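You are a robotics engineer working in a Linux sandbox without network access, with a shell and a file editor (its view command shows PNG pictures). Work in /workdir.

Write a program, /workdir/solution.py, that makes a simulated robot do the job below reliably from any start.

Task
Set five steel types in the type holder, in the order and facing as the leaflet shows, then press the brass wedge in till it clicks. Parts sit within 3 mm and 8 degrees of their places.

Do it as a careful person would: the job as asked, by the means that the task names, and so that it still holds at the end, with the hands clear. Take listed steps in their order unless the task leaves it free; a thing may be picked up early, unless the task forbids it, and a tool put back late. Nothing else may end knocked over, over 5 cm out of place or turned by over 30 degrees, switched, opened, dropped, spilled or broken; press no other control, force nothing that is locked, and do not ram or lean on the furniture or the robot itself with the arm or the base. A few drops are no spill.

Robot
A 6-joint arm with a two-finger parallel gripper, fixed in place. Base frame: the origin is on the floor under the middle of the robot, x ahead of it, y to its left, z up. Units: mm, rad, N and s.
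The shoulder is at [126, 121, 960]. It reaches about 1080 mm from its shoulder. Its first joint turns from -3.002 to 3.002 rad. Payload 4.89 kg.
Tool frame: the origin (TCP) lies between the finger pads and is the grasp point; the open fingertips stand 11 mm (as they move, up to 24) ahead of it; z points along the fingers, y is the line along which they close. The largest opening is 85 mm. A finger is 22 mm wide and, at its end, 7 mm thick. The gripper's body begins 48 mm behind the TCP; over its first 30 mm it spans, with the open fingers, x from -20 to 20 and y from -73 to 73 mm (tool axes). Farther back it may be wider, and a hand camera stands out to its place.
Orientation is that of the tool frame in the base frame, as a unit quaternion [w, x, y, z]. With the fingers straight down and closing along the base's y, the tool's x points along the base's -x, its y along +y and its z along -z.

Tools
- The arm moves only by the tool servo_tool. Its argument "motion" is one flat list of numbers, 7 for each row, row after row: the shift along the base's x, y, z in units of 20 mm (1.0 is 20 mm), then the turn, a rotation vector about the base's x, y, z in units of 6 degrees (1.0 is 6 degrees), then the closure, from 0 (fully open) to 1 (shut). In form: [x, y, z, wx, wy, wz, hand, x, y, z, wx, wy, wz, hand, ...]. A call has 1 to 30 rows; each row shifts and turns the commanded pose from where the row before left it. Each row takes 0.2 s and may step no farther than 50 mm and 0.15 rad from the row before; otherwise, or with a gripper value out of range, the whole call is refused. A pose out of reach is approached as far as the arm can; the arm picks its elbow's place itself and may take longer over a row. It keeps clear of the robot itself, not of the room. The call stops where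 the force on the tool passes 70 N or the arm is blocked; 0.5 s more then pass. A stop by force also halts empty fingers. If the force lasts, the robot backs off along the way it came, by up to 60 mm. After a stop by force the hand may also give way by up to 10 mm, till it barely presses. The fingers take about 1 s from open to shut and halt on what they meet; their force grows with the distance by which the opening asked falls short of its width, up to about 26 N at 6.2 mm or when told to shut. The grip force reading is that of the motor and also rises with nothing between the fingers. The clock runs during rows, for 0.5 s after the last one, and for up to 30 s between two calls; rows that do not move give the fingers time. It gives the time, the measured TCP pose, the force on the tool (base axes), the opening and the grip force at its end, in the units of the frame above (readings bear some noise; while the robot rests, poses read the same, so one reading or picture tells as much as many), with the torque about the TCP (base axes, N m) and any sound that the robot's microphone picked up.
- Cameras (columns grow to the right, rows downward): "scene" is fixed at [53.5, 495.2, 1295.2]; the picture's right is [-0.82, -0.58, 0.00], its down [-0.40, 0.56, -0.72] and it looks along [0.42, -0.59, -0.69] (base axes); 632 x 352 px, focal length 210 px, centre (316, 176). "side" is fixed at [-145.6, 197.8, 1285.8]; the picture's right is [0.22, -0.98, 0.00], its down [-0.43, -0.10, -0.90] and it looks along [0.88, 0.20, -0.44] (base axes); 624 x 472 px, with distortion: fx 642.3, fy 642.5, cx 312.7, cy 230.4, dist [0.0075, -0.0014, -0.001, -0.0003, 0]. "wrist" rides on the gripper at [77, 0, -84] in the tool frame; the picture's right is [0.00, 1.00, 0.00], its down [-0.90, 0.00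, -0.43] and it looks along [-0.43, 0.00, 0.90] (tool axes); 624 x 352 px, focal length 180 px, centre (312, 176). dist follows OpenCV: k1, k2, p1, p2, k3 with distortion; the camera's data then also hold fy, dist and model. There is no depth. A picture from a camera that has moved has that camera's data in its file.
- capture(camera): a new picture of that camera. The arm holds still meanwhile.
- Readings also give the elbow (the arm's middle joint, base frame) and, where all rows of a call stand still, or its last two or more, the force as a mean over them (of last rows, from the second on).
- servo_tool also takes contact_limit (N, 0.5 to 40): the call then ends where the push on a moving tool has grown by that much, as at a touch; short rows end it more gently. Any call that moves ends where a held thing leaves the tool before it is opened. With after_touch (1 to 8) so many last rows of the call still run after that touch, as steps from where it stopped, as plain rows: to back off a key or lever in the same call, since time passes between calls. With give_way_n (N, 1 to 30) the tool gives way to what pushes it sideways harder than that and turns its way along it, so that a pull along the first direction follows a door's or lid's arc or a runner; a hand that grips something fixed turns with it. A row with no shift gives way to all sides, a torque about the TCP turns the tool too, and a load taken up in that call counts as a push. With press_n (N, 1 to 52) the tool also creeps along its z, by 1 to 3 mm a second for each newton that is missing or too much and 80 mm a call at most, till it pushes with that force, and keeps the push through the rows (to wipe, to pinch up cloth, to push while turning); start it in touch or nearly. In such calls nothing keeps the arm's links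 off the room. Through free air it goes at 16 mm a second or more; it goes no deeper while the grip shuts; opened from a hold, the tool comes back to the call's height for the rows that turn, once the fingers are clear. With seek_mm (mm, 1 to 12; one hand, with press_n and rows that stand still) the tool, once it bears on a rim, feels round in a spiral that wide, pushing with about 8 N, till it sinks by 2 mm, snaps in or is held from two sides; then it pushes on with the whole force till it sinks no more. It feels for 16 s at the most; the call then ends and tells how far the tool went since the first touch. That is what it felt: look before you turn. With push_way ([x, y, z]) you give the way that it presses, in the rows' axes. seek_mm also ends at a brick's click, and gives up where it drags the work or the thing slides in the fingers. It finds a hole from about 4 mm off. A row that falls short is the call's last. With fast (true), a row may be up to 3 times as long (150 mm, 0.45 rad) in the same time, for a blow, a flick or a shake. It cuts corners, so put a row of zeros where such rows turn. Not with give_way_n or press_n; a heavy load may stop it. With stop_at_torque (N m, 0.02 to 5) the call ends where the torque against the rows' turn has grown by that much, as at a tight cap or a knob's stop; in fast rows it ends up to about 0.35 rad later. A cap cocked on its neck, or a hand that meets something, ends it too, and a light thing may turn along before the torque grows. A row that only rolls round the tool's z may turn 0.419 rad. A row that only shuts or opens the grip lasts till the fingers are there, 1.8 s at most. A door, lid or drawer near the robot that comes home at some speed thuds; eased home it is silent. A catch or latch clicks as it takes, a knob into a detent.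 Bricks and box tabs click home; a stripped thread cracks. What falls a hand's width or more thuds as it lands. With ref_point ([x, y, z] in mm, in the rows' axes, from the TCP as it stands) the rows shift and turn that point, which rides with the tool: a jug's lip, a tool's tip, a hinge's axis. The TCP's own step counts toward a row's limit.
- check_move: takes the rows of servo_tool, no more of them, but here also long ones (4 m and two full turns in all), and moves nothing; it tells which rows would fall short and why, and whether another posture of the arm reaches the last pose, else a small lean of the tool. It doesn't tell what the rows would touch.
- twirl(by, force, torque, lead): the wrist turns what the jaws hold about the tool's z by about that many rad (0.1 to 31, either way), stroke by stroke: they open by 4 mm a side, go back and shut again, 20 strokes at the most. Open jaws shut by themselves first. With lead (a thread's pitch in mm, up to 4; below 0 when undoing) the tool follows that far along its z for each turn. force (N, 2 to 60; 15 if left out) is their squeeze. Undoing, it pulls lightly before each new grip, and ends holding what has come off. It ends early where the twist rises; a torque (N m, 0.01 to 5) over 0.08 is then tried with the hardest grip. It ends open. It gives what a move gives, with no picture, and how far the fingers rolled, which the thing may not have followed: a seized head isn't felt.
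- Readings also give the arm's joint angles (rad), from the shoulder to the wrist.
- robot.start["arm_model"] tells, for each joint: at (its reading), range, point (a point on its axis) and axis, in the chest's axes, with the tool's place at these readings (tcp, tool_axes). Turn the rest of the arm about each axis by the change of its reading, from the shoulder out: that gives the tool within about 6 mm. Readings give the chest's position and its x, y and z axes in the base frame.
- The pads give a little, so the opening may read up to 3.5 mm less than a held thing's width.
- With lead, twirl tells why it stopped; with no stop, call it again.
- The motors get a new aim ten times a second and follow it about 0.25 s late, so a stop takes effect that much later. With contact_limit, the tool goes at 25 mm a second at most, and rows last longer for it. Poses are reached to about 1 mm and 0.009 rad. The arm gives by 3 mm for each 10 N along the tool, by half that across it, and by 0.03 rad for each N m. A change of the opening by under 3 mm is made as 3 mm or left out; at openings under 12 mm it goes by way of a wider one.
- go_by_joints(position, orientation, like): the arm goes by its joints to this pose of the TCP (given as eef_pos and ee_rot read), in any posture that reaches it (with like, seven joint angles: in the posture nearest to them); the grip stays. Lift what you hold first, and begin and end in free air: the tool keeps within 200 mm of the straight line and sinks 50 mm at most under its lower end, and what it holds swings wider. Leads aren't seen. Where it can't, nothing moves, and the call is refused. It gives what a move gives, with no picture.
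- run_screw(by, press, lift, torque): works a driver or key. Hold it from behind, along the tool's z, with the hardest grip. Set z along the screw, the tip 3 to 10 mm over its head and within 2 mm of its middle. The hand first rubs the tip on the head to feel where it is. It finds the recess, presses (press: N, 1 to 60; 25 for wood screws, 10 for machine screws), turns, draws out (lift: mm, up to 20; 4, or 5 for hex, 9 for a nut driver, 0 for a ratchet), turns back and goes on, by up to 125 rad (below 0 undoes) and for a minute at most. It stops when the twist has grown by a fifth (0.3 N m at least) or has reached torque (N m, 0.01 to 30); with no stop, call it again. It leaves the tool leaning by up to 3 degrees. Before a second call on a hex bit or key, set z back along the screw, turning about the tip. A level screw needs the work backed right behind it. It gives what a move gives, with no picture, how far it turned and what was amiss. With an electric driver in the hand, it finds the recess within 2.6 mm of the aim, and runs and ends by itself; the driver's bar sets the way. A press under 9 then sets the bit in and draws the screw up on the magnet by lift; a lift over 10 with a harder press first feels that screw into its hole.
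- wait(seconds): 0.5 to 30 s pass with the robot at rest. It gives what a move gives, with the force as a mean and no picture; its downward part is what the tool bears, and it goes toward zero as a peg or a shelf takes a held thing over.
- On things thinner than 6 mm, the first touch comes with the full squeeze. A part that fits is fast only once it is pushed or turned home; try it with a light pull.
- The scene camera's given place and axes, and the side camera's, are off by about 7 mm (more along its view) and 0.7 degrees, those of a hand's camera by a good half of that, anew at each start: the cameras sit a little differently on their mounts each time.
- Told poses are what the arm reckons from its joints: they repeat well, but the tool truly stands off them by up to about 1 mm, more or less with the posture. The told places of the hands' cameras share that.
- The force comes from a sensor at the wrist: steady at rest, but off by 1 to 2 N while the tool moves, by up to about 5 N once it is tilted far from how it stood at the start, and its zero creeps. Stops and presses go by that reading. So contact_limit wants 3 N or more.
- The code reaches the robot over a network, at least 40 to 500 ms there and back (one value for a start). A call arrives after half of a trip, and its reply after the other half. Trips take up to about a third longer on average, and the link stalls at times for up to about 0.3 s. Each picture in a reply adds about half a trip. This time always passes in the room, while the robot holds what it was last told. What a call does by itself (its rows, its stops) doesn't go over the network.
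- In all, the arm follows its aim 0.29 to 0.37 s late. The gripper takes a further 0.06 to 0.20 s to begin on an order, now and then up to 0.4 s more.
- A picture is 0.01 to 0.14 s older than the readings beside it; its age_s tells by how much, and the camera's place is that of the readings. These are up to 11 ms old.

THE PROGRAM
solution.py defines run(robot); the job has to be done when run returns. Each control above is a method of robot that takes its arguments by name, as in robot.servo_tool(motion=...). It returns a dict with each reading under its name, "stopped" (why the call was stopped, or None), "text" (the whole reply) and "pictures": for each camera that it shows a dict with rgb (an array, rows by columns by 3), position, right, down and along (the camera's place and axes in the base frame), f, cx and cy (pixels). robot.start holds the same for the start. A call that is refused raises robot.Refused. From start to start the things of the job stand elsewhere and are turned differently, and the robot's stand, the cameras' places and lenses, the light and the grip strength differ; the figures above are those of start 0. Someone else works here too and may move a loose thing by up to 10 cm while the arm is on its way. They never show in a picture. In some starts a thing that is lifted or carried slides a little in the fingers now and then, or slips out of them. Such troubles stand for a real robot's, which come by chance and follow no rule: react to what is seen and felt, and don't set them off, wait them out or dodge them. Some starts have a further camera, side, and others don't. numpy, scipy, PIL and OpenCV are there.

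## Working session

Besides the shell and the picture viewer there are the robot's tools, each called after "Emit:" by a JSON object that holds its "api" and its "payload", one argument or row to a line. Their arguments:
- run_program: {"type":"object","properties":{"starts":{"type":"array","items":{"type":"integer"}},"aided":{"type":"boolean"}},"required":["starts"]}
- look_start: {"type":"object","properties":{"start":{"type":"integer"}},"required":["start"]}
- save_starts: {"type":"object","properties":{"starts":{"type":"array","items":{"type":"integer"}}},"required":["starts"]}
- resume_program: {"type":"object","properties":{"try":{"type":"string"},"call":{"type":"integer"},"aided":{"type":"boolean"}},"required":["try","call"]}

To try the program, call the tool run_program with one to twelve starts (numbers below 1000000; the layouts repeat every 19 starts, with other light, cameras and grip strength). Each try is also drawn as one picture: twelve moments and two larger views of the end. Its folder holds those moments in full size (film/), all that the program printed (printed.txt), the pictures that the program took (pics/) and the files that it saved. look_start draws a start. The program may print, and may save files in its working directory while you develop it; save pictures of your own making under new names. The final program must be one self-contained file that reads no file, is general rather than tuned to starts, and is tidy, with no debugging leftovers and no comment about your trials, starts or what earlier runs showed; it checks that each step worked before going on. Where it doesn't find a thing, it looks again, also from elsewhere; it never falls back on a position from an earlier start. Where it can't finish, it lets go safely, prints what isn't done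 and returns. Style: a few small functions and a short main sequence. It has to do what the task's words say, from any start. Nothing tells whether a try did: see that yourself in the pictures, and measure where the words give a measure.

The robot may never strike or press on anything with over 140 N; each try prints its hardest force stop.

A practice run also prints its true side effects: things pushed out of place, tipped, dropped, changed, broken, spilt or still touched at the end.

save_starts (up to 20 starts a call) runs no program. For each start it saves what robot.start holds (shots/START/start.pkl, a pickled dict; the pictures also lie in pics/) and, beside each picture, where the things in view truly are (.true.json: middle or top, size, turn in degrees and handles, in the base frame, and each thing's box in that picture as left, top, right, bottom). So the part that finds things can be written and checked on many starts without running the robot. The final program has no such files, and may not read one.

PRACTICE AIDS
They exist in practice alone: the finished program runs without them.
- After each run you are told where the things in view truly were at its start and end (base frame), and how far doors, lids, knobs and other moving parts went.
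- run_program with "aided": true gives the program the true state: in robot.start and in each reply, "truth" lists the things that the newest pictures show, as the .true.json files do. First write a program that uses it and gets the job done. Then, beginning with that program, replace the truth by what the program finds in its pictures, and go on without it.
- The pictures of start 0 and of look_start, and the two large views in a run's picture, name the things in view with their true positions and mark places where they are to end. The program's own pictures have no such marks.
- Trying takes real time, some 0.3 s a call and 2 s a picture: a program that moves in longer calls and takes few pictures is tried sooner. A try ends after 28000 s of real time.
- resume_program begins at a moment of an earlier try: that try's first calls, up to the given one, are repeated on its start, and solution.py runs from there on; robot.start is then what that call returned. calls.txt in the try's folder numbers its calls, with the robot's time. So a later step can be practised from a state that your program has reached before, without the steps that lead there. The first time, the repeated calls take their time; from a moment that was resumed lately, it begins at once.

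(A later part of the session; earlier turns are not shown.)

```bash
cd /workdir && ls dev && cat dev/build.sh && cat dev/p1_geom.py dev/p2_arm.py
```

```text
LF.pkl
ba.py
benches.pkl
build.sh
cal.pkl
cal_003.pkl
cal_005.pkl
clean.py
data.py
dbg.py
lay.py
mont.py
orth.py
p1_geom.py
p2_arm.py
p3_see.py
p4_parts.py
p5_bench.py
p6_plan.py
p7_job.py
poses.pkl
stat.pkl
t1.py
t10.py
t11.py
t2.py
t3.py
t4.py
t5.py
t6.py
t7.py
t8.py
t9.py
vis.py
x1.py
x2.py
x3.py
x4.py
xlib.py
cd /workdir/dev
cat p1_geom.py p2_arm.py p3_see.py p4_parts.py p5_bench.py p6_plan.py p7_job.py > clean.py
if [ "$1" = clean ]; then cp clean.py ../solution.py; else cat clean.py dbg.py > ../solution.py; fi
python -c "import ast;ast.parse(open('/workdir/solution.py').read())"; wc -l clean.py
"""Sets five steel types in the type holder and presses the brass wedge home."""
import collections
import itertools

import cv2
import numpy as np
from scipy.spatial.transform import Rotation


class Trouble(Exception):
    """The job cannot go on."""


class Mishap(Trouble):
    """A step did not work and may be tried again."""


# ---------------------------------------------------------------- poses and boxes

def shift(x=0., y=0., z=0.):
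    x, y, z = np.broadcast_arrays(x, y, z)
    T = np.zeros(x.shape + (4, 4)) + np.eye(4)
    T[..., :3, 3] = np.stack([x, y, z], -1)
    return T


def turn(axis, degrees):
    i, j = {"x": (1, 2), "y": (2, 0), "z": (0, 1)}[axis]
    a = np.radians(degrees)
    T = np.zeros(np.shape(a) + (4, 4)) + np.eye(4)
    T[..., i, i] = T[..., j, j] = np.cos(a)
    T[..., j, i], T[..., i, j] = np.sin(a), -np.sin(a)
    return T


def twist(six):
    """The pose with this shift (mm) and rotation vector (degrees)."""
    T = shift(*six[:3])
    T[:3, :3] = Rotation.from_rotvec(six[3:], degrees=True).as_matrix()
    return T


def difference(A, B):
    """Shift and rotation vector (degrees) from pose A to pose B, in base axes."""
    spin = Rotation.from_matrix(B[:3, :3] @ A[:3, :3].T).as_rotvec(degrees=True)
    return np.r_[B[:3, 3] - A[:3, 3], spin]


def nudged(T, six):
    """Pose T shifted, and turned about its own origin, in base axes."""
    N = twist(six) @ shift(*-T[:3, 3]) @ T
    N[:3, 3] += T[:3, 3]
    return N


def inverse(T):
    N = np.zeros_like(T) + np.eye(4)
    N[..., :3, :3] = np.swapaxes(T[..., :3, :3], -1, -2)
    N[..., :3, 3:] = -N[..., :3, :3] @ T[..., :3, 3:]
    return N


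def apply(T, points):
    return np.asarray(points, float) @ np.swapaxes(T[..., :3, :3], -1, -2) + T[..., None, :3, 3]


def unit(v):
    return v / np.maximum(np.linalg.norm(v, axis=-1, keepdims=True), 1e-9)


def bearing(v):
    return np.degrees(np.arctan2(v[1], v[0]))


def box(frame, x, y, z):
    """A box with these spans in a frame, as its pose and half sizes."""
    spans = np.array([x, y, z], float)
    return frame @ shift(*spans.mean(1)), np.abs(spans[:, 1] - spans[:, 0]) / 2


def separation(A, a, B, b):
    """Gap along the best separating axis between boxes (A, a) and (B, b), pair by pair."""
    M = inverse(A) @ B
    R, t = M[:, :3, :3], M[:, :3, 3]
    S = np.abs(R)
    u, v = [1, 2, 0], [2, 0, 1]
    own = np.abs(t) - a - np.einsum("nij,nj->ni", S, b)
    other = np.abs(np.einsum("nij,ni->nj", R, t)) - b - np.einsum("nij,ni->nj", S, a)
    cross = (np.abs(t[:, v, None] * R[:, u] - t[:, u, None] * R[:, v])
             - a[:, u, None] * S[:, v] - a[:, v, None] * S[:, u]
             - b[:, None, u] * S[:, :, v] - b[:, None, v] * S[:, :, u])
    cross = np.where(S < .999, cross / np.sqrt(np.maximum(1 - R ** 2, 1e-6)), -np.inf)
    return np.max([own.max(1), other.max(1), cross.max((1, 2))], axis=0)


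def clearance(moving, fixed, enough=20.):
    """For each of n poses of the moving boxes, their least gap to the fixed ones."""
    A, a = np.stack([m[0] for m in moving], 1), np.array([m[1] for m in moving])
    B, b = np.array([f[0] for f in fixed]), np.array([f[1] for f in fixed])
    local = np.abs(apply(inverse(B), A[..., :3, 3].reshape(-1, 3))) - b[:, None]
    near = local.max(2).reshape(len(B), len(A), -1) < np.linalg.norm(a, axis=1) + enough
    k, n, m = np.nonzero(near)
    least = np.full(len(A), enough)
    if len(n):
        np.minimum.at(least, n, separation(A[n, m], a[m], B[k], b[k]))
    return least


# ---------------------------------------------------------------- the arm's build

SHOULDER = np.array([60., 0., 960.])
UPPER_ARM, FOREARM, SIDE_STEP, WRIST, HAND = 425., 392., 134., 100., 242.1
JOINT_RANGE = np.array([[-166, 166], [-90, 108], [16, 160], [-62, 268], [22, 158], [-171, 171]])
DOWN = turn("y", 180)
CAMERA = shift(77, 0, -84) @ turn("y", -25.5) @ turn("z", 90)
UP = np.array([0., 0., 1.])


def links(q):
    """Frames of the forearm, the wrist and the tool at joint angles q (degrees)."""
    q = np.moveaxis(q, -1, 0)
    fore = (shift(*SHOULDER) @ turn("z", q[0]) @ turn("y", q[1])
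            @ shift(0, SIDE_STEP, UPPER_ARM) @ turn("y", q[2]) @ shift(z=FOREARM))
    wrist = fore @ turn("y", -q[3]) @ shift(WRIST)
    return fore, wrist, wrist @ turn("x", 90 - q[4]) @ shift(z=-HAND) @ turn("z", -q[5]) @ DOWN


def joints(T):
    """Joint angles for tool poses T with the elbow up; the arm is stretched where T is too far."""
    z = T[..., :3, 2]
    w = T[..., :3, 3] - HAND * z - SHOULDER
    out = np.sqrt(np.maximum(w[..., 0] ** 2 + w[..., 1] ** 2 - SIDE_STEP ** 2, 1.))
    q1 = np.arctan2(w[..., 1], w[..., 0]) - np.arctan2(SIDE_STEP, out)
    c, s = np.cos(q1), np.sin(q1)
    lean = np.arctan2(-c * z[..., 0] - s * z[..., 1], -z[..., 2])
    q5 = np.arccos(np.clip(c * z[..., 1] - s * z[..., 0], -1, 1))
    r, h = out - WRIST * np.cos(lean), w[..., 2] + WRIST * np.sin(lean)
    q3 = np.arccos(np.clip((r * r + h * h - UPPER_ARM ** 2 - FOREARM ** 2)
                           / (2 * UPPER_ARM * FOREARM), -1, 1))
    q2 = np.arctan2(r, h) - np.arctan2(FOREARM * np.sin(q3), UPPER_ARM + FOREARM * np.cos(q3))
    q = np.degrees(np.stack([q1, q2, q3, q2 + q3 - lean, q5, 0 * q1], -1))
    rest = inverse(links(q)[2]) @ T
    q[..., 5] = np.degrees(np.arctan2(rest[..., 1, 0], rest[..., 0, 0]))
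    return q


def fingertip(opening):
    """How far the fingertips stand ahead of the TCP."""
    return np.sqrt(57.5 ** 2 - (opening / 2 - 5.7) ** 2) - 33.3


def finger_boxes(T, opening):
    tip, y = fingertip(opening), opening / 2
    return [box(T, (-x, x), (side * inner, side * outer), z) for side in (-1, 1)
            for x, inner, outer, z in [(11, y, y + 7.5, (tip - 38, tip)),
                                       (8, y + 7, y + 14, (tip - 38, tip - 2)),
                                       (14, y + 2, y + 32, (tip - 58, tip - 36)),
                                       (20, y, max(y + 32, 63), (-92, tip - 52))]]


def robot_boxes(q, opening):
    """The boxes of hand and wrist at joint angles q, with margins on all but the fingers."""
    fore, wrist, T = links(q)
    return finger_boxes(T, opening) + [
        box(T, (-23, 23), (-42, 42), (-80, -45)),
        box(T, (-41, 41), (-41, 41), (-300, -72)),
        box(T, (-58, -35), (-18, 18), (-122, -74)),
        box(T, (35, 80), (-8, 8), (-118, -84)),
        box(T @ CAMERA, (-19, 19), (-19, 19), (-32, 6)),
        box(wrist, (-170, 50), (-50, 50), (-50, 50)),
        box(wrist, (-150, -50), (-195, -40), (-50, 50)),
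        box(fore, (-55, 55), (-182, -72), (-FOREARM, 0))]


def room(T, opening, obstacles, load=None, enough=10.):
    """Clearance of the robot, and of a box held in the tool frame, at poses T; below 0 if barred."""
    q = joints(T)
    fine = np.all((q > JOINT_RANGE[:, 0]) & (q < JOINT_RANGE[:, 1]), axis=-1)
    free = np.full(len(T), -99.)
    if fine.any():
        held = [(T[fine] @ load[0], load[1])] if load else []
        free[fine] = clearance(robot_boxes(q[fine], opening) + held, obstacles, enough)
    return free


def line(A, B, step=10.):
    """Poses along the straight way from A to B, without A."""
    d = difference(A, B)
    n = int(max(np.linalg.norm(d[:3]) / step, np.linalg.norm(d[3:]) / 6)) + 1
    return np.array([nudged(A, d * (i + 1) / n) for i in range(n)])


def swing(A, B):
    """Poses along the way that turns all joints evenly from A to B, without A."""
    q = np.linspace(joints(A), joints(B), 200)
    T = links(q)[2]
    moved = np.linalg.norm(np.diff(T[:, :3, 3], axis=0), axis=1)
    turned = np.degrees(Rotation.from_matrix(T[1:, :3, :3] @ inverse(T[:-1])[:, :3, :3]).magnitude())
    rows = np.r_[0, np.cumsum(np.maximum(moved / 35, turned / 7.5))]
    at = np.interp(np.linspace(0, rows[-1], int(rows[-1]) + 2)[1:], rows, np.linspace(0, 1, 200))
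    return links(q[0] + at[:, None] * (q[-1] - q[0]))[2]


# ---------------------------------------------------------------- moving

class Arm:
    """The robot, with the pose that it was last told and the one that it reads."""

    def __init__(self, robot):
        self.robot = robot
        self.opening = 85.
        self.heard = ""
        self.note(robot.start)
        self.aim = self.pose

    def note(self, reply):
        w, x, y, z = reply["ee_rot"]
        self.pose = shift(*reply["eef_pos"])
        self.pose[:3, :3] = Rotation.from_quat([x, y, z, w]).as_matrix()
        self.width = reply["grip_width"]
        self.force = np.array(reply.get("mean force") or reply["contact_force"])
        self.reply = reply

    def follow(self, poses, rest=1, **options):
        """Takes the tool through the poses. Returns why it was stopped, or None."""
        closure = float(np.clip((85.3 - self.opening) / 85.6, 0, 1)) if self.opening else 1.
        poses = list(poses) + [poses[-1]] * rest
        for first in range(0, len(poses), 30):
            way = [self.aim] + poses[first:first + 30]
            rows = [[*difference(A, B) / [20, 20, 20, 6, 6, 6], closure] for A, B in zip(way, way[1:])]
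            self.note(self.robot.servo_tool(motion=np.ravel(rows).tolist(), **options))
            miss = difference(way[-1], self.pose)
            if self.reply["stopped"] or np.abs(miss).max() > 3:
                self.aim = self.pose
                return self.reply["stopped"] or "fell short"
            self.aim = way[-1]
        return None

    def grip(self, opening):
        self.opening = opening
        self.follow([self.aim], rest=0)

    def route(self, goal, obstacles, load=None, least=6.):
        """A free way to the goal: direct, or up, across and down."""
        start = self.aim
        ends = room(np.array([start, goal]), self.opening, obstacles, load)
        top = max(start[2, 3], goal[2, 3])
        for height in [None] + [top + h for h in (0, 30, 60, 100, 150)]:
            A, B = start.copy(), goal.copy()
            if height:
                A[2, 3] = B[2, 3] = height
            legs = [(A, line(start, A, 30)), (B, swing(A, B)), (goal, line(B, goal, 30))]
            way = [T for last, (end, leg) in zip([start, A, B], legs) if not np.allclose(last, end) for T in leg]
            fine = np.array([T for P, Q in zip([start] + way, way) for T in line(P, Q, 8)] + [goal])
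            if room(fine, self.opening, obstacles, load).min() >= min(least, ends.min() - .5):
                return way or [goal]
        return None

    def go(self, goal, obstacles, load=None):
        way = self.route(goal, obstacles, load)
        if way is None:
            raise Trouble("no free way for the arm")
        stop = self.follow(way, rest=2)
        if stop:
            raise Trouble("the arm was stopped: " + stop)
```

```bash
cd /workdir && cat dev/p3_see.py dev/p4_parts.py
```

```text
# ---------------------------------------------------------------- pictures

ROWS_OVER_FINGERS, ROWS_BETWEEN_FINGERS = 194, 280
# Mean and spread of log(red / green), log(blue / green) and log brightness, the bench's wood being 0.
PAINTS = {
    "wood": [((0, 0, -.05), (.06, .08, .3))],
    "plate": [((-.48, .65, -.3), (.14, .12, .4))],
    "steel": [((0, .1, -1.5), (.12, .2, .35)), ((-.19, .37, -.8), (.06, .08, .35)), ((-.3, .5, -1.7), (.15, .15, .3))],
    "brass": [((0, -.33, -.1), (.05, .08, .35)), ((.17, -.57, -.8), (.06, .11, .3)),
              ((-.1, -.17, .45), (.06, .08, .13)), ((-.2, .1, .65), (.06, .16, .12))],
    "white": [((-.14, .27, .3), (.06, .08, .3))],
    "blue": [((-.53, .97, -.55), (.18, .13, .45))],
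    "green": [((-.72, -.36, -.7), (.2, .15, .45))],
    "yellow": [((.05, -1.2, -.3), (.1, .22, .45))],
    "red": [((1.07, .11, -.7), (.25, .13, .5))],
}


class View:
    """A picture of the hand camera, with its colours as logarithms relative to the bench's wood."""

    mount = CAMERA

    def __init__(self, picture, tool):
        self.tool, self.f = tool, picture["f"]
        self.centre = np.array([picture["cx"], picture["cy"]]) - .5
        rgb = picture["rgb"].astype(np.float32) + 10
        log = np.log(rgb)
        r, g, b = np.moveaxis(log, -1, 0)
        woody = (r - g > .08) & (r - g < .45) & (g - b > .15) & (g - b < .7) & (g > 4)
        wood = np.median(rgb[woody], axis=0) if woody.sum() > 500 else np.float32([170, 135, 95])
        r, g, b = np.moveaxis(log - np.log(wood), -1, 0)
        self.colour = np.dstack([r - g, b - g, np.log((rgb / wood).mean(2))])
        self.shade = np.sqrt(rgb / wood)
        self.maps = {}

    def like(self, paint):
        """How much each pixel looks like the paint, from 0 to 1."""
        if paint not in self.maps:
            far = np.min([(((self.colour - mean) / spread) ** 2).sum(2) for mean, spread in PAINTS[paint]], 0)
            self.maps[paint] = np.float32(1 / (1 + (far / 5) ** 3))
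        return self.maps[paint]

    @property
    def eye(self):
        return (self.tool @ self.mount)[:3, 3]

    def project(self, points, mount=None):
        p = apply(inverse(self.tool @ (self.mount if mount is None else mount)), points)
        return self.centre + self.f * p[..., :2] / np.maximum(p[..., 2:], 1e-3)

    def frames(self, uv):
        """Which pixels lie in the picture, clear of the open fingers."""
        u, v = np.moveaxis(uv, -1, 0)
        return (np.abs(u - self.centre[0]) < self.centre[0] - 3) & (v > 2) & (
            v < np.where(np.abs(u - self.centre[0]) < 48, ROWS_BETWEEN_FINGERS, ROWS_OVER_FINGERS))

    def sees(self, points, boxes):
        seen = self.frames(self.project(points))
        seen[seen] = unhidden(self.eye, points[seen], boxes)
        return seen


def unhidden(eye, points, boxes):
    """Which points lie behind none of the boxes."""
    back, half = inverse(np.array([b[0] for b in boxes])), np.array([b[1] for b in boxes])[:, None] - .2
    start = apply(back, [eye])
    ray = apply(back, points) - start + 1e-9
    a, b = (-half - start) / ray, (half - start) / ray
    enter, leave = np.minimum(a, b).max(-1), np.maximum(a, b).min(-1)
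    return np.all((enter > leave) | (enter > 1) | (leave < 0), axis=0)


def sample(image, uv):
    flat = np.float32(uv).reshape(-1, 2)
    padded = np.resize(flat, (len(flat) // 1000 + 1, 1000, 2))
    values = cv2.remap(image, padded, None, cv2.INTER_LINEAR, borderMode=cv2.BORDER_REPLICATE)
    return values.reshape(-1, *image.shape[2:])[:len(flat)].reshape(uv.shape[:-1] + image.shape[2:])


def looks_like(views, paint, points, normals=None):
    """For each set of points, how much they look like the paint in the views that they face."""
    total, count = 0., 0.
    for view in views:
        uv = view.project(points)
        weight = view.frames(uv) * 1.
        if normals is not None:
            weight *= np.maximum(np.sum(unit(view.eye - points) * normals, axis=-1) - .15, 0)
        total += np.sum(weight * sample(view.like(paint), uv), axis=-1)
        count += np.sum(weight, axis=-1)
    return total / (count + (.5 if normals is None else .1) * points.shape[-2])


# ---------------------------------------------------------------- fitting shapes to edges

def rim(x, y, z):
    return np.array([[-x, -y, z], [x, -y, z], [x, y, z], [-x, y, z]], float)


class Shape:
    """Solid boxes, and points with directions along the edges of stacks of rectangular rims."""

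    def __init__(self, solids, *stacks, step=2.5):
        self.solids = solids
        ends = [pair for rims in stacks for r in rims for pair in zip(r, np.roll(r, 1, 0))]
        ends += [pair for rims in stacks for r, s in zip(rims, rims[1:]) for pair in zip(r, s)]
        counts = [int(np.linalg.norm(b - a) / step) for a, b in ends]
        self.points = np.array([a + (b - a) * (i + .5) / n for (a, b), n in zip(ends, counts) for i in range(n)])
        self.ways = np.repeat([unit(b - a) for a, b in ends], counts, axis=0)

    def boxes(self, pose):
        return [box(pose, *spans) for spans in self.solids]


def nearest_edges(image, uv, along, reach):
    """Offset across each edge point to the strongest step of colour near it, and that step's weight."""
    across = along[:, ::-1] * [1, -1]
    steps = np.arange(-reach - .75, reach + .8, .25)
    strip = (uv[:, None, None] + steps[:, None, None] * across[:, None, None]
             + np.array([-1, 0, 1])[:, None] * along[:, None, None])
    profile = sample(image, strip).mean(2)
    slope = np.linalg.norm(profile[:, 6:] - profile[:, :-6], axis=-1)
    best = np.argmax(slope * np.exp(-.5 * (steps[3:-3] / reach / 1.5) ** 2), axis=1)
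    inner = np.clip(best, 1, slope.shape[1] - 2)
    left, peak, right = (slope[np.arange(len(uv)), inner + k] for k in (-1, 0, 1))
    offset = steps[3:-3][inner] + np.clip((right - left) / (8 * np.maximum(2 * peak - left - right, 1e-6)), -.25, .25)
    return across, offset, (best == inner) * peak ** 2 / (peak ** 2 + .12 ** 2)


def fit(shape, pose, views, freedom, reaches, others=(), image=lambda view: view.shade, calibrate=False):
    """Moves the pose, and the camera's mount if asked, till the shape's edges lie on those in the views.

    Freedom gives the spread allowed for shift and turn. Returns the pose and the share of edges met.
    """
    spread = np.r_[freedom, np.array([3, 3, 8, .6, .6, .6]) * calibrate]
    free = np.diag(spread)[spread > 0] / 100
    moved = np.zeros(len(free))
    for reach in reaches:
        rows = []
        for view in views:
            seen = view.sees(apply(pose, shape.points), shape.boxes(pose) + list(others))
            if seen.sum() < 5:
                continue
            local = shape.points[seen]
            uv = view.project(apply(pose, local))
            along = unit(view.project(apply(pose, local + shape.ways[seen])) - uv)
            across, offset, weight = nearest_edges(image(view), uv, along, reach)
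            trials = [view.project(apply(nudged(pose, d[:6]), local), View.mount @ twist(d[6:])) for d in free]
            rows.append(np.c_[100 * np.sum((trials - uv) * across, axis=-1).T, offset, weight])
        if not rows:
            return pose, 0.
        rows = np.vstack(rows)
        J, offset, weight, step = rows[:, :-2], rows[:, -2], rows[:, -1], 0 * moved
        for _ in range(4):
            w = weight / (1 + ((offset - J @ step) / (.3 * reach)) ** 2)
            step = np.linalg.solve(J.T * w @ J + np.eye(len(free)), J.T * w @ offset - moved)
        moved += step
        change = 100 * step @ free
        pose, View.mount = nudged(pose, change[:6]), View.mount @ twist(change[6:])
    return pose, float(np.mean(weight * np.exp(-2 * (offset - J @ step) ** 2)))


# ---------------------------------------------------------------- the loose parts

TYPE = Shape([((-7, 7), (-7, 7), (-24, 1.2)), ((-7, 7), (-7, 7), (1.2, 18.6)), ((-5.9, 5.9), (-5.9, 5.9), (18.6, 23))],
             [rim(6.9, 6.9, -23.8), rim(6.9, 6.9, 1.2), rim(6.95, 6.95, 18.6), rim(5.9, 5.9, 22.9)], step=2.)
WEDGE = Shape([((-6.7, 6.7), (-7, 7), (-17, 8.3)), ((-6.3, 6.3), (-10.7, 10.7), (8.3, 25.8)), ((-4, 4), (-6, 6), (-26, -17))],
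              [rim(6.2, 10.6, 8.3), rim(6.2, 10.6, 25.7)], [rim(4, 6, -25.9), rim(6.7, 7.1, -17), rim(6.7, 7.1, 8.3)], step=2.)
# The axes along which the fingers can close on a part, with the box that they then hold.
TYPE_HOLDS = [(0, ((-7, 7), (-7, 7), (-24, 18.6))), (1, ((-7, 7), (-7, 7), (-24, 18.6))), (2, ((-6, 6), (-6, 6), (-24, 24)))]
WEDGE_HOLDS = [(0, ((-7, 7), (-7, 7), (-17, 26))), (1, ((-6.3, 6.3), (-11, 11), (8.3, 26))), (2, ((-4, 4), (-6, 6), (-26, 26)))]
# The strokes of the mirrored sign on each type's top, in the leaflet's order from the left.
SIGNS = {
    "white": [(-2, 4.6), (1.5, 4.6), (1.5, 1.1), (-.3, 1.1), (-1.7, .1), (-2, -1.3), (-1.2, -3), (.5, -3.6), (2.6, -2.7)],
    "blue": [(2.7, 2.9), (2.1, 4.1), (.5, 4.7), (-1, 3.9), (-1.5, 2), (-.6, -.1), (2.5, -3.5), (-2.4, -3.5)],
    "green": [(2.3, 4.6), (-2.5, 4.6), (1.5, -3.6)],
    "yellow": [(-1.3, -3.6), (-1.5, 4.9), (3, -.4), (-2.7, -.4)],
    "red": [(-3.4, 4.5), (3.4, 4.5), (0, 4.5), (0, -3.7)],
}
LYING = np.concatenate([turn("z", np.arange(0, 360, 12)) @ turn("y", 90 + pitch) for pitch in (0, -10, 10, -22, 22, -40, 40)])


def grid(*axes):
    return np.stack(np.meshgrid(*axes, indexing="ij"), -1).reshape(-1, len(axes)).astype(float)


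def skin(spans):
    """Points and normals on the four long faces of a box."""
    (_, x), (_, y), (low, high) = spans
    local = grid([-1, 1], [-.75, 0, .75], np.linspace(low + 1.5, high - 1.5, 4))
    points = np.r_[local, local[:, [1, 0, 2]]] * [x, y, 1]
    return points, np.r_[local * [1, 0, 0], local[:, [1, 0, 2]] * [0, 1, 0]]


def liking(poses):
    """Standing or lying flat is likelier than leaning."""
    return np.where(np.abs(poses[..., 2, :3]).max(-1) > .9995, 1., .85)


class Part:
    """A type, named by the colour of its band, or the brass wedge."""

    def __init__(self, name):
        self.name = name
        self.is_type = name in SIGNS
        self.shape = TYPE if self.is_type else WEDGE
        self.paints = ("steel", name) if self.is_type else (name, name, name)
        self.pose, self.seated = None, False

    def boxes(self):
        return [] if self.pose is None else self.shape.boxes(self.pose)

    def dropped(self, poses, ground):
        """The poses, lowered or raised till they touch the ground."""
        points = apply(poses, np.vstack([grid(*spans) for spans in self.shape.solids]))
        return shift(z=(ground(points) - points[..., 2]).max(-1)) @ poses

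    def painted(self, poses, views):
        """How well the views show the part's colours at each pose."""
        score = 1.
        for paint, spans in zip(self.paints, self.shape.solids):
            points, normals = skin(spans)
            score *= looks_like(views, paint, apply(poses, points), normals @ np.swapaxes(poses[:, :3, :3], 1, 2))
        return score ** (1 / len(self.paints))

    def guesses(self, views, spots, ground, count):
        """Rough resting poses, standing and lying, that have the band or head over one of the spots."""
        mark = 10 if self.is_type else 17
        spots = np.c_[spots[:, :2], ground(spots)]
        for attitudes, heights, most in [(turn("z", [0, 45]), (26, 34, 42), 1000), (LYING, (7, 14, 21), 150)]:
            votes = np.max([looks_like(views, self.name, spots[:, None] + h * UP) for h in heights], axis=0)
            poses = shift(*spots[np.argsort(-votes)[:most]].T)[:, None] @ attitudes @ shift(z=-mark)
            poses = self.dropped(poses.reshape(-1, 4, 4), ground)
            score = (looks_like(views, self.name, apply(poses, grid([0], [0], [mark - 5, mark, mark + 5])))
                     * looks_like(views, self.paints[0], apply(poses, grid([0], [0], [-8, -15, -21]))))
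            poses = poses[np.argsort(-score * liking(poses))[:2000]]
            score = self.painted(poses, views) * liking(poses)
            for _ in range(count):
                pose = poses[np.argmax(score)]
                alike = (np.linalg.norm(poses[:, :3, 3] - pose[:3, 3], axis=1) < 10) & (poses[:, :3, 2] @ pose[:3, 2] > .995)
                score[alike] = 0
                yield pose

    def refined(self, pose, views, ground, others):
        """The score and the pose near a rough one that fits the views best."""
        near = grid([-3, 0, 3], [-3, 0, 3], [-8, 0, 8])
        for x, y, yaw in (near.T, near.T / 2):
            poses = shift(x, y) @ shift(*pose[:3, 3]) @ turn("z", yaw) @ shift(*-pose[:3, 3]) @ pose
            poses = self.dropped(poses, ground)
            pose = poses[np.argmax(self.painted(poses, views))]
        lean = 3 * (liking(pose) < 1)
        pose, edges = fit(self.shape, pose, views, [3, 3, lean, lean, lean, 8], [5, 3, 2, 2, 1.5, 1.5], others)
        return edges * self.painted(pose[None], views)[0] * liking(pose), pose

    def search(self, views, spots, ground, others, count=3):
        """The best score and pose that the views allow."""
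        found = [(0., None)]
        for guess in self.guesses(views, spots, ground, count):
            clear = [view for view in views if view.sees(apply(guess, [(0, 0, 12)]), others)[0]]
            upright = abs(guess[2, 2]) > .9
            rolls = range(0, 90 if self.is_type else 180, 30 if upright else 90)
            found += [self.refined(guess @ turn("z", roll), clear, ground, others) for roll in rolls if len(clear) > 1]
        return sorted(found, key=lambda f: -f[0])

    def sign_match(self, pose, views):
        """How well the type's top shows its sign, for each quarter turn of the pose."""
        drawn = np.zeros((120, 120), np.float32)
        cv2.polylines(drawn, [np.int32(10 * np.array(SIGNS[self.name])[:, ::-1] + 60)], False, 1., 22)
        top = grid(np.arange(-4.5, 4.6, .5), np.arange(-5, 5.1, .5), [23.7])
        wanted = sample(cv2.GaussianBlur(drawn, (0, 0), 6), 10 * top[:, 1::-1] + 60)
        wanted = unit(wanted - wanted.mean())
        slid = shift(*grid([-.6, 0, .6], [-.6, 0, .6]).T)
        points = apply((pose @ turn("z", [0, 90, 180, 270]))[:, None] @ slid, top)
        seen = [sample(view.shade, view.project(points)).mean(-1) for view in views]
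        return np.mean([(unit(s - s.mean(-1, keepdims=True)) @ wanted).max(1) for s in seen], axis=0)
```

```bash
cd /workdir && cat dev/p5_bench.py dev/p6_plan.py
```

```text
# ---------------------------------------------------------------- the bench, in the holder's frame
# Origin: on the bench under the holder's middle; x along the slot to the wedge's end; y to the leaflet.

HOLDER = Shape([((-81, 81), (-35.4, 35.4), (0, 8)), ((-55, 55), (-19, 19), (8, 20)),
                ((-55, 55), (-19, -8), (8, 42)), ((-55, 55), (8, 19), (8, 42)),
                ((-55, -44), (-19, 19), (8, 42)), ((44, 55), (-19, 19), (8, 42))]
               + [((x - 7, x + 7), (y - 7, y + 7), (8, 15)) for x in (-71, 71) for y in (-25.5, 25.5)],
               [rim(81.4, 35.7, 0), rim(81.3, 35.6, 7.7)], [rim(55, 19, 8), rim(55, 19, 42.2)], [rim(44.5, 8.6, 42.2)])
PLATE = Shape(HOLDER.solids[:6], [rim(81.3, 35.6, 7.7)])
TYPE_BLOCK = Shape([((-42, 42), (-44, 44), (0, 21.3))], [rim(42, 44, 0), rim(42, 44, 21.3)],
                   *[[rim(7.8, 7.8, 21.3) + [x, y, 0]] for x in (-22, 22) for y in (-24, 24)])
WEDGE_BLOCK = Shape([((-26, 26), (-26, 26), (0, 23.2))], [rim(26, 26, 0), rim(26, 26, 23.2)], [rim(7.8, 7.8, 23.2)])
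BLOCKS = [(TYPE_BLOCK, shift(-155, 20)), (TYPE_BLOCK, shift(155, 20)), (WEDGE_BLOCK, shift(50, 105))]
SEATS = dict(zip([*SIGNS, "brass"], shift([-36, -22, -8, 6, 20, 35], 0, [44, 44, 44, 44, 44, 46])))
BAY = 275
SHEET = turn("x", -27)


def spot_plates(view, height):
    """Length over width, size against the holder's plate, and pose of each blue patch with wood all round."""
    mask = cv2.morphologyEx(np.uint8(view.like("plate")[:ROWS_OVER_FINGERS + 15] > .5), cv2.MORPH_OPEN, np.ones((2, 2)), anchor=(0, 0))
    mask = cv2.morphologyEx(np.roll(mask, 1, (0, 1)), cv2.MORPH_CLOSE, np.ones((11, 11)))
    found = []
    for contour in cv2.findContours(mask, cv2.RETR_EXTERNAL, cv2.CHAIN_APPROX_NONE)[0]:
        uv = contour[:, 0].astype(float)
        rays = np.c_[(uv - view.centre) / view.f, np.ones(len(uv))] @ (view.tool @ view.mount)[:3, :3].T
        if len(uv) < 40 or rays[:, 2].max() > -.3 or sample(view.like("wood"), uv + 5 * unit(uv - uv.mean(0))).mean() < .3:
            continue
        outline = view.eye + rays * (height + 8 - view.eye[2]) / rays[:, 2:]
        middle, (a, b), angle = cv2.minAreaRect(np.float32(outline[:, :2]))
        if 90 < max(a, b) < 300:
            found.append((max(a, b) / min(a, b), max(a, b) / 162, shift(*middle, height) @ turn("z", angle + 90 * (b > a))))
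    return sorted(found, key=lambda plate: abs(plate[0] - 2.2))


def spot_leaflet(views, holder):
    """The score and the pose of the foot of a leaflet that leans behind the holder."""
    x, y, yaw = grid(np.arange(-90, 151, 10), np.arange(120, 281, 4), np.arange(-26, 27, 2)).T
    poses, score, along = holder @ shift(x, y) @ turn("z", yaw), 1., np.linspace(-200, 200, 9)
    for paint, points in [("white", apply(SHEET, grid(along, [0], [7, 19]))), ("wood", grid(along, [-7], [0])),
                          ("plate", apply(SHEET, np.r_[grid([55, 100, 145], [0], [36, 97]), grid([22, 180], [0], [67]),
                                                       [(-160, 0, 55), (-110, 0, 48), (-60, 0, 40), (-28, 0, 58)]])),
                          ("white", apply(SHEET, grid([-204, -2, 204], [0], [30, 60, 90])))]:
        score = score * looks_like(views, paint, apply(poses, points))
        keep = np.argsort(-score)[:len(poses) // 3]
        poses, score = poses[keep], score[keep]
    return score[0] ** .25, poses[0]


class Bench:
    """All that is known of the things on the bench."""

    def __init__(self, holder):
        self.holder = holder
        self.blocks = [holder @ place for _, place in BLOCKS]
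        self.leaflets = [holder @ turn("z", side) @ shift(x, 150) for side in (0, 180) for x in (-400, 0, 400)]
        self.parts = [Part(name) for name in SEATS]
        self.views = []

    def fixture(self):
        return HOLDER.boxes(self.holder) + [b for (shape, _), pose in zip(BLOCKS, self.blocks) for b in shape.boxes(pose)]

    def solid(self, *without):
        """Boxes of the holder, the blocks, the spare types in them and the parts."""
        spares = [box(pose, (15 * side, 29 * side), (y - 7, y + 7), (6, 54))
                  for pose, side in zip(self.blocks, (-1, 1)) for y in (-24, 24)]
        return self.fixture() + spares + [b for part in self.parts if part not in without for b in part.boxes()]

    def things(self, *without):
        """The same with the leaflets and whatever may be in the next bays."""
        leaflets = [box(pose @ SHEET, (-220, 220), (0, 120), (-60, 305)) for pose in self.leaflets]
        bays = [box(self.holder, (side * BAY, side * 1000), (-250, 400), (0, 55)) for side in (-1, 1)]
        return self.solid(*without) + leaflets + bays

    def slab(self, height):
        return box(self.holder, (-1500, 1500), (-260, 600), (-100, height))

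    def shunned(self, *without):
        """What the arm keeps off on its way, with the whole layer in which loose things may stand."""
        return self.things(*without) + [self.slab(56)]

    def room(self, T, opening, *without):
        free = room(T, opening, self.things(*without), enough=6.)
        free[room(T, opening, [self.slab(0)], enough=2.) < 2] = -99
        return free

    def ground(self, points):
        """The height of the bench or fixture under the points."""
        z = np.full(points.shape[:-1], self.holder[2, 3])
        for frame, half in self.fixture():
            x, y, _ = np.moveaxis(np.abs((points - frame[:3, 3]) @ frame[:3, :3]), -1, 0)
            z[(x < half[0] - 2) & (y < half[1] - 2) & (z < frame[2, 3] + half[2])] = frame[2, 3] + half[2]
        return z

    def spots(self, step):
        """Places all over the bay, before the leaflets."""
        spots = apply(self.holder, grid(np.arange(-BAY, BAY, step), np.arange(-220, 260, step), [0]))
        for pose in self.leaflets:
            x, y, _ = apply(inverse(pose), spots).T
            spots = spots[(np.abs(x) > 215) | (y < -3)]
        return spots

    def orient(self, views):
        """Turns the holder's frame so that the leaflet stands behind it."""
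        (score, leaflet), holder = max(((spot_leaflet(views, pose), pose) for pose in self.holder @ turn("z", [0, 180])),
                                       key=lambda found: found[0][0])
        if score > .3:
            self.holder, self.blocks = holder, [holder @ place for _, place in BLOCKS]
            self.leaflets = [leaflet] + [holder @ shift(x, 175) for x in (-475, -900, 520)]
        return score

    def calibrate(self, views):
        """Fits the holder's pose and the camera's mount to the views."""
        def blue(view):
            return np.clip(view.colour[..., 1:2] - view.colour[..., :1], 0, 1.2).repeat(2, 2)
        freedom = [10, 10, 10, 0, 0, 5]
        pose, _ = fit(PLATE, self.holder, views, freedom, [10, 8, 6, 4, 3], image=blue, calibrate=True)
        self.holder, met = fit(HOLDER, pose, views, freedom, [3, 3, 2, 2, 1.5, 1.5, 1.5], calibrate=True)
        return met

    def fit_blocks(self, views):
        for i, (shape, place) in enumerate(BLOCKS):
            starts = self.holder @ place @ shift([0, 10, -10, 0, 0], [0, 0, 0, 10, -10])
            fits = [fit(shape, pose, views, [5, 5, 0, 0, 0, 5], [6, 5, 4, 3, 2, 1.5]) for pose in starts]
            self.blocks[i] = max(fits, key=lambda found: found[1])[0]


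# ---------------------------------------------------------------- choosing grasps

SLACK = 12.
ENTRY = 4.
Move = collections.namedtuple("Move", "cost part grasp width goal seating")


def grasps(part):
    """For each way to close on the part: its width, and grasps (tool poses in its frame) with their costs."""
    down = -part.pose[2, :3]
    tilt, u, v = grid(np.arange(-60, 61, 10), np.arange(-27, 28, 3), np.arange(-26, 27, 2)).T
    for axis, spans in TYPE_HOLDS if part.is_type else WEDGE_HOLDS:
        if abs(down[axis]) > .25:
            continue
        width = spans[axis][1] - spans[axis][0]
        tip = fingertip(width)
        face = grid(*[[0] if i == axis else np.arange(low + .7, high, 1.4) for i, (low, high) in enumerate(spans)])
        G = []
        for y in (np.eye(3)[axis], -np.eye(3)[axis]):
            frame, z = shift(*face.mean(0)), unit(down - (down @ y) * y)
            frame[:3, :3] = np.c_[np.cross(y, z), y, z]
            G.append(frame @ turn("y", tilt) @ shift(u, 0, v - tip))
        G = np.concatenate(G)
        x, _, z = np.moveaxis(apply(inverse(G), face), -1, 0)
        area = 2. * np.sum((np.abs(x) < 11) & (z < tip), axis=1)
        lever = np.hypot(*(inverse(G)[:, [0, 2], 3] - [0, tip - 12]).T)
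        fine = (area > 70) & np.all((np.abs(x) > 20) | (z > tip - 34), axis=1)
        yield width, G[fine], (.04 * lever - np.minimum(area, 190) / 35)[fine]


def lifted(T, bench, *boxes):
    """The tool pose raised till the open fingers and these boxes of the tool frame are over the loose things."""
    boxes = list(boxes) + finger_boxes(np.eye(4), 85) + finger_boxes(np.eye(4), 14)
    lowest = min((T @ frame)[2, 3] - np.abs((T @ frame)[2, :3]) @ half for frame, half in boxes)
    return shift(z=max(bench.holder[2, 3] + 78 - lowest, 25)) @ T


def strain(T, width, bench, *without):
    """The cost of having the tool at poses T and of coming down to them; infinite where it cannot."""
    cost = .03 * np.degrees(np.arccos(np.clip(-T[:, 2, 2], -1, 1)))
    free = np.full(len(T), 5.)
    for height, opening in [(0, width), (0, width + SLACK), (25, width + SLACK), (55, width + SLACK), (90, width + SLACK)]:
        fine = free > 1.4
        if fine.any():
            free[fine] = np.minimum(free[fine], bench.room(shift(z=height) @ T[fine], opening, *without))
    return np.where(free > 1.4, cost + 6 / np.maximum(free, 1), np.inf)


def free_spot(bench, part):
    """A place on the bare bench, well within reach and away from all other things."""
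    spots = bench.spots(10)
    spots = spots[looks_like(bench.views, "wood", spots[:, None] + grid([-35, 0, 35], [-35, 0, 35], [0])) > .6]
    if not len(spots):
        raise Trouble("there is no free place on the bench")
    free = clearance([box(shift(*spots.T), (-1, 1), (-1, 1), (1, 3))], bench.things(part), 75.)
    return spots[np.argmax(free - .05 * np.abs(np.hypot(*spots[:, :2].T) - 650))]


def goals(bench, part):
    """Lists of poses to bring the part to, the best first: its seat, then resting poses to take it up from anew."""
    seat = bench.holder @ SEATS[part.name]
    if not part.is_type or part.pose[2, 2] > .99:
        yield True, seat @ turn("z", [0] if part.is_type else [0, 180])
    turned = shift(*free_spot(bench, part)) @ turn("z", np.arange(0, 360, 60))
    handy = [np.eye(4)] if part.is_type else turn("y", [-90, 90])
    upper = np.argmax(np.abs(part.pose[2, :3]))
    level = [turn("y", -90), turn("x", 90), np.eye(4)][upper] @ turn("yxx"[upper], 180 * (part.pose[2, upper] < 0))
    for attitudes in (handy, [level]):
        yield False, part.dropped(np.concatenate([turned @ A for A in attitudes]), bench.ground)


def plan(bench, part, seating=True):
    """The best move that brings the part nearer to its seat, or None."""
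    picks = []
    for width, G, cost in grasps(part):
        cost = cost + strain(part.pose @ G, width, bench, part)
        best = np.argsort(cost)[:min(np.isfinite(cost).sum(), 1500)]
        picks.append((width, G[best], cost[best]))
    for is_seat, poses in goals(bench, part):
        moves = []
        for goal, (width, G, cost) in itertools.product(poses, picks):
            usable = np.flatnonzero(np.abs(G[:, 1, 1]) > .9 if is_seat else np.abs((goal @ G)[:, 2, 1]) < .2)
            if not len(usable) or is_seat and not seating:
                continue
            total = cost[usable] + strain(goal @ G[usable], width, bench, part)
            if is_seat:
                total += np.where(bench.room(goal @ shift(ENTRY + 2, 0, -3) @ G[usable], width, part) > 0, 0, np.inf)
            moves.append(Move(total.min(), part, G[usable[np.argmin(total)]], width, goal, is_seat))
        best = min(moves, key=lambda move: move.cost, default=None)
        if best and np.isfinite(best.cost):
            return best
    return None
```

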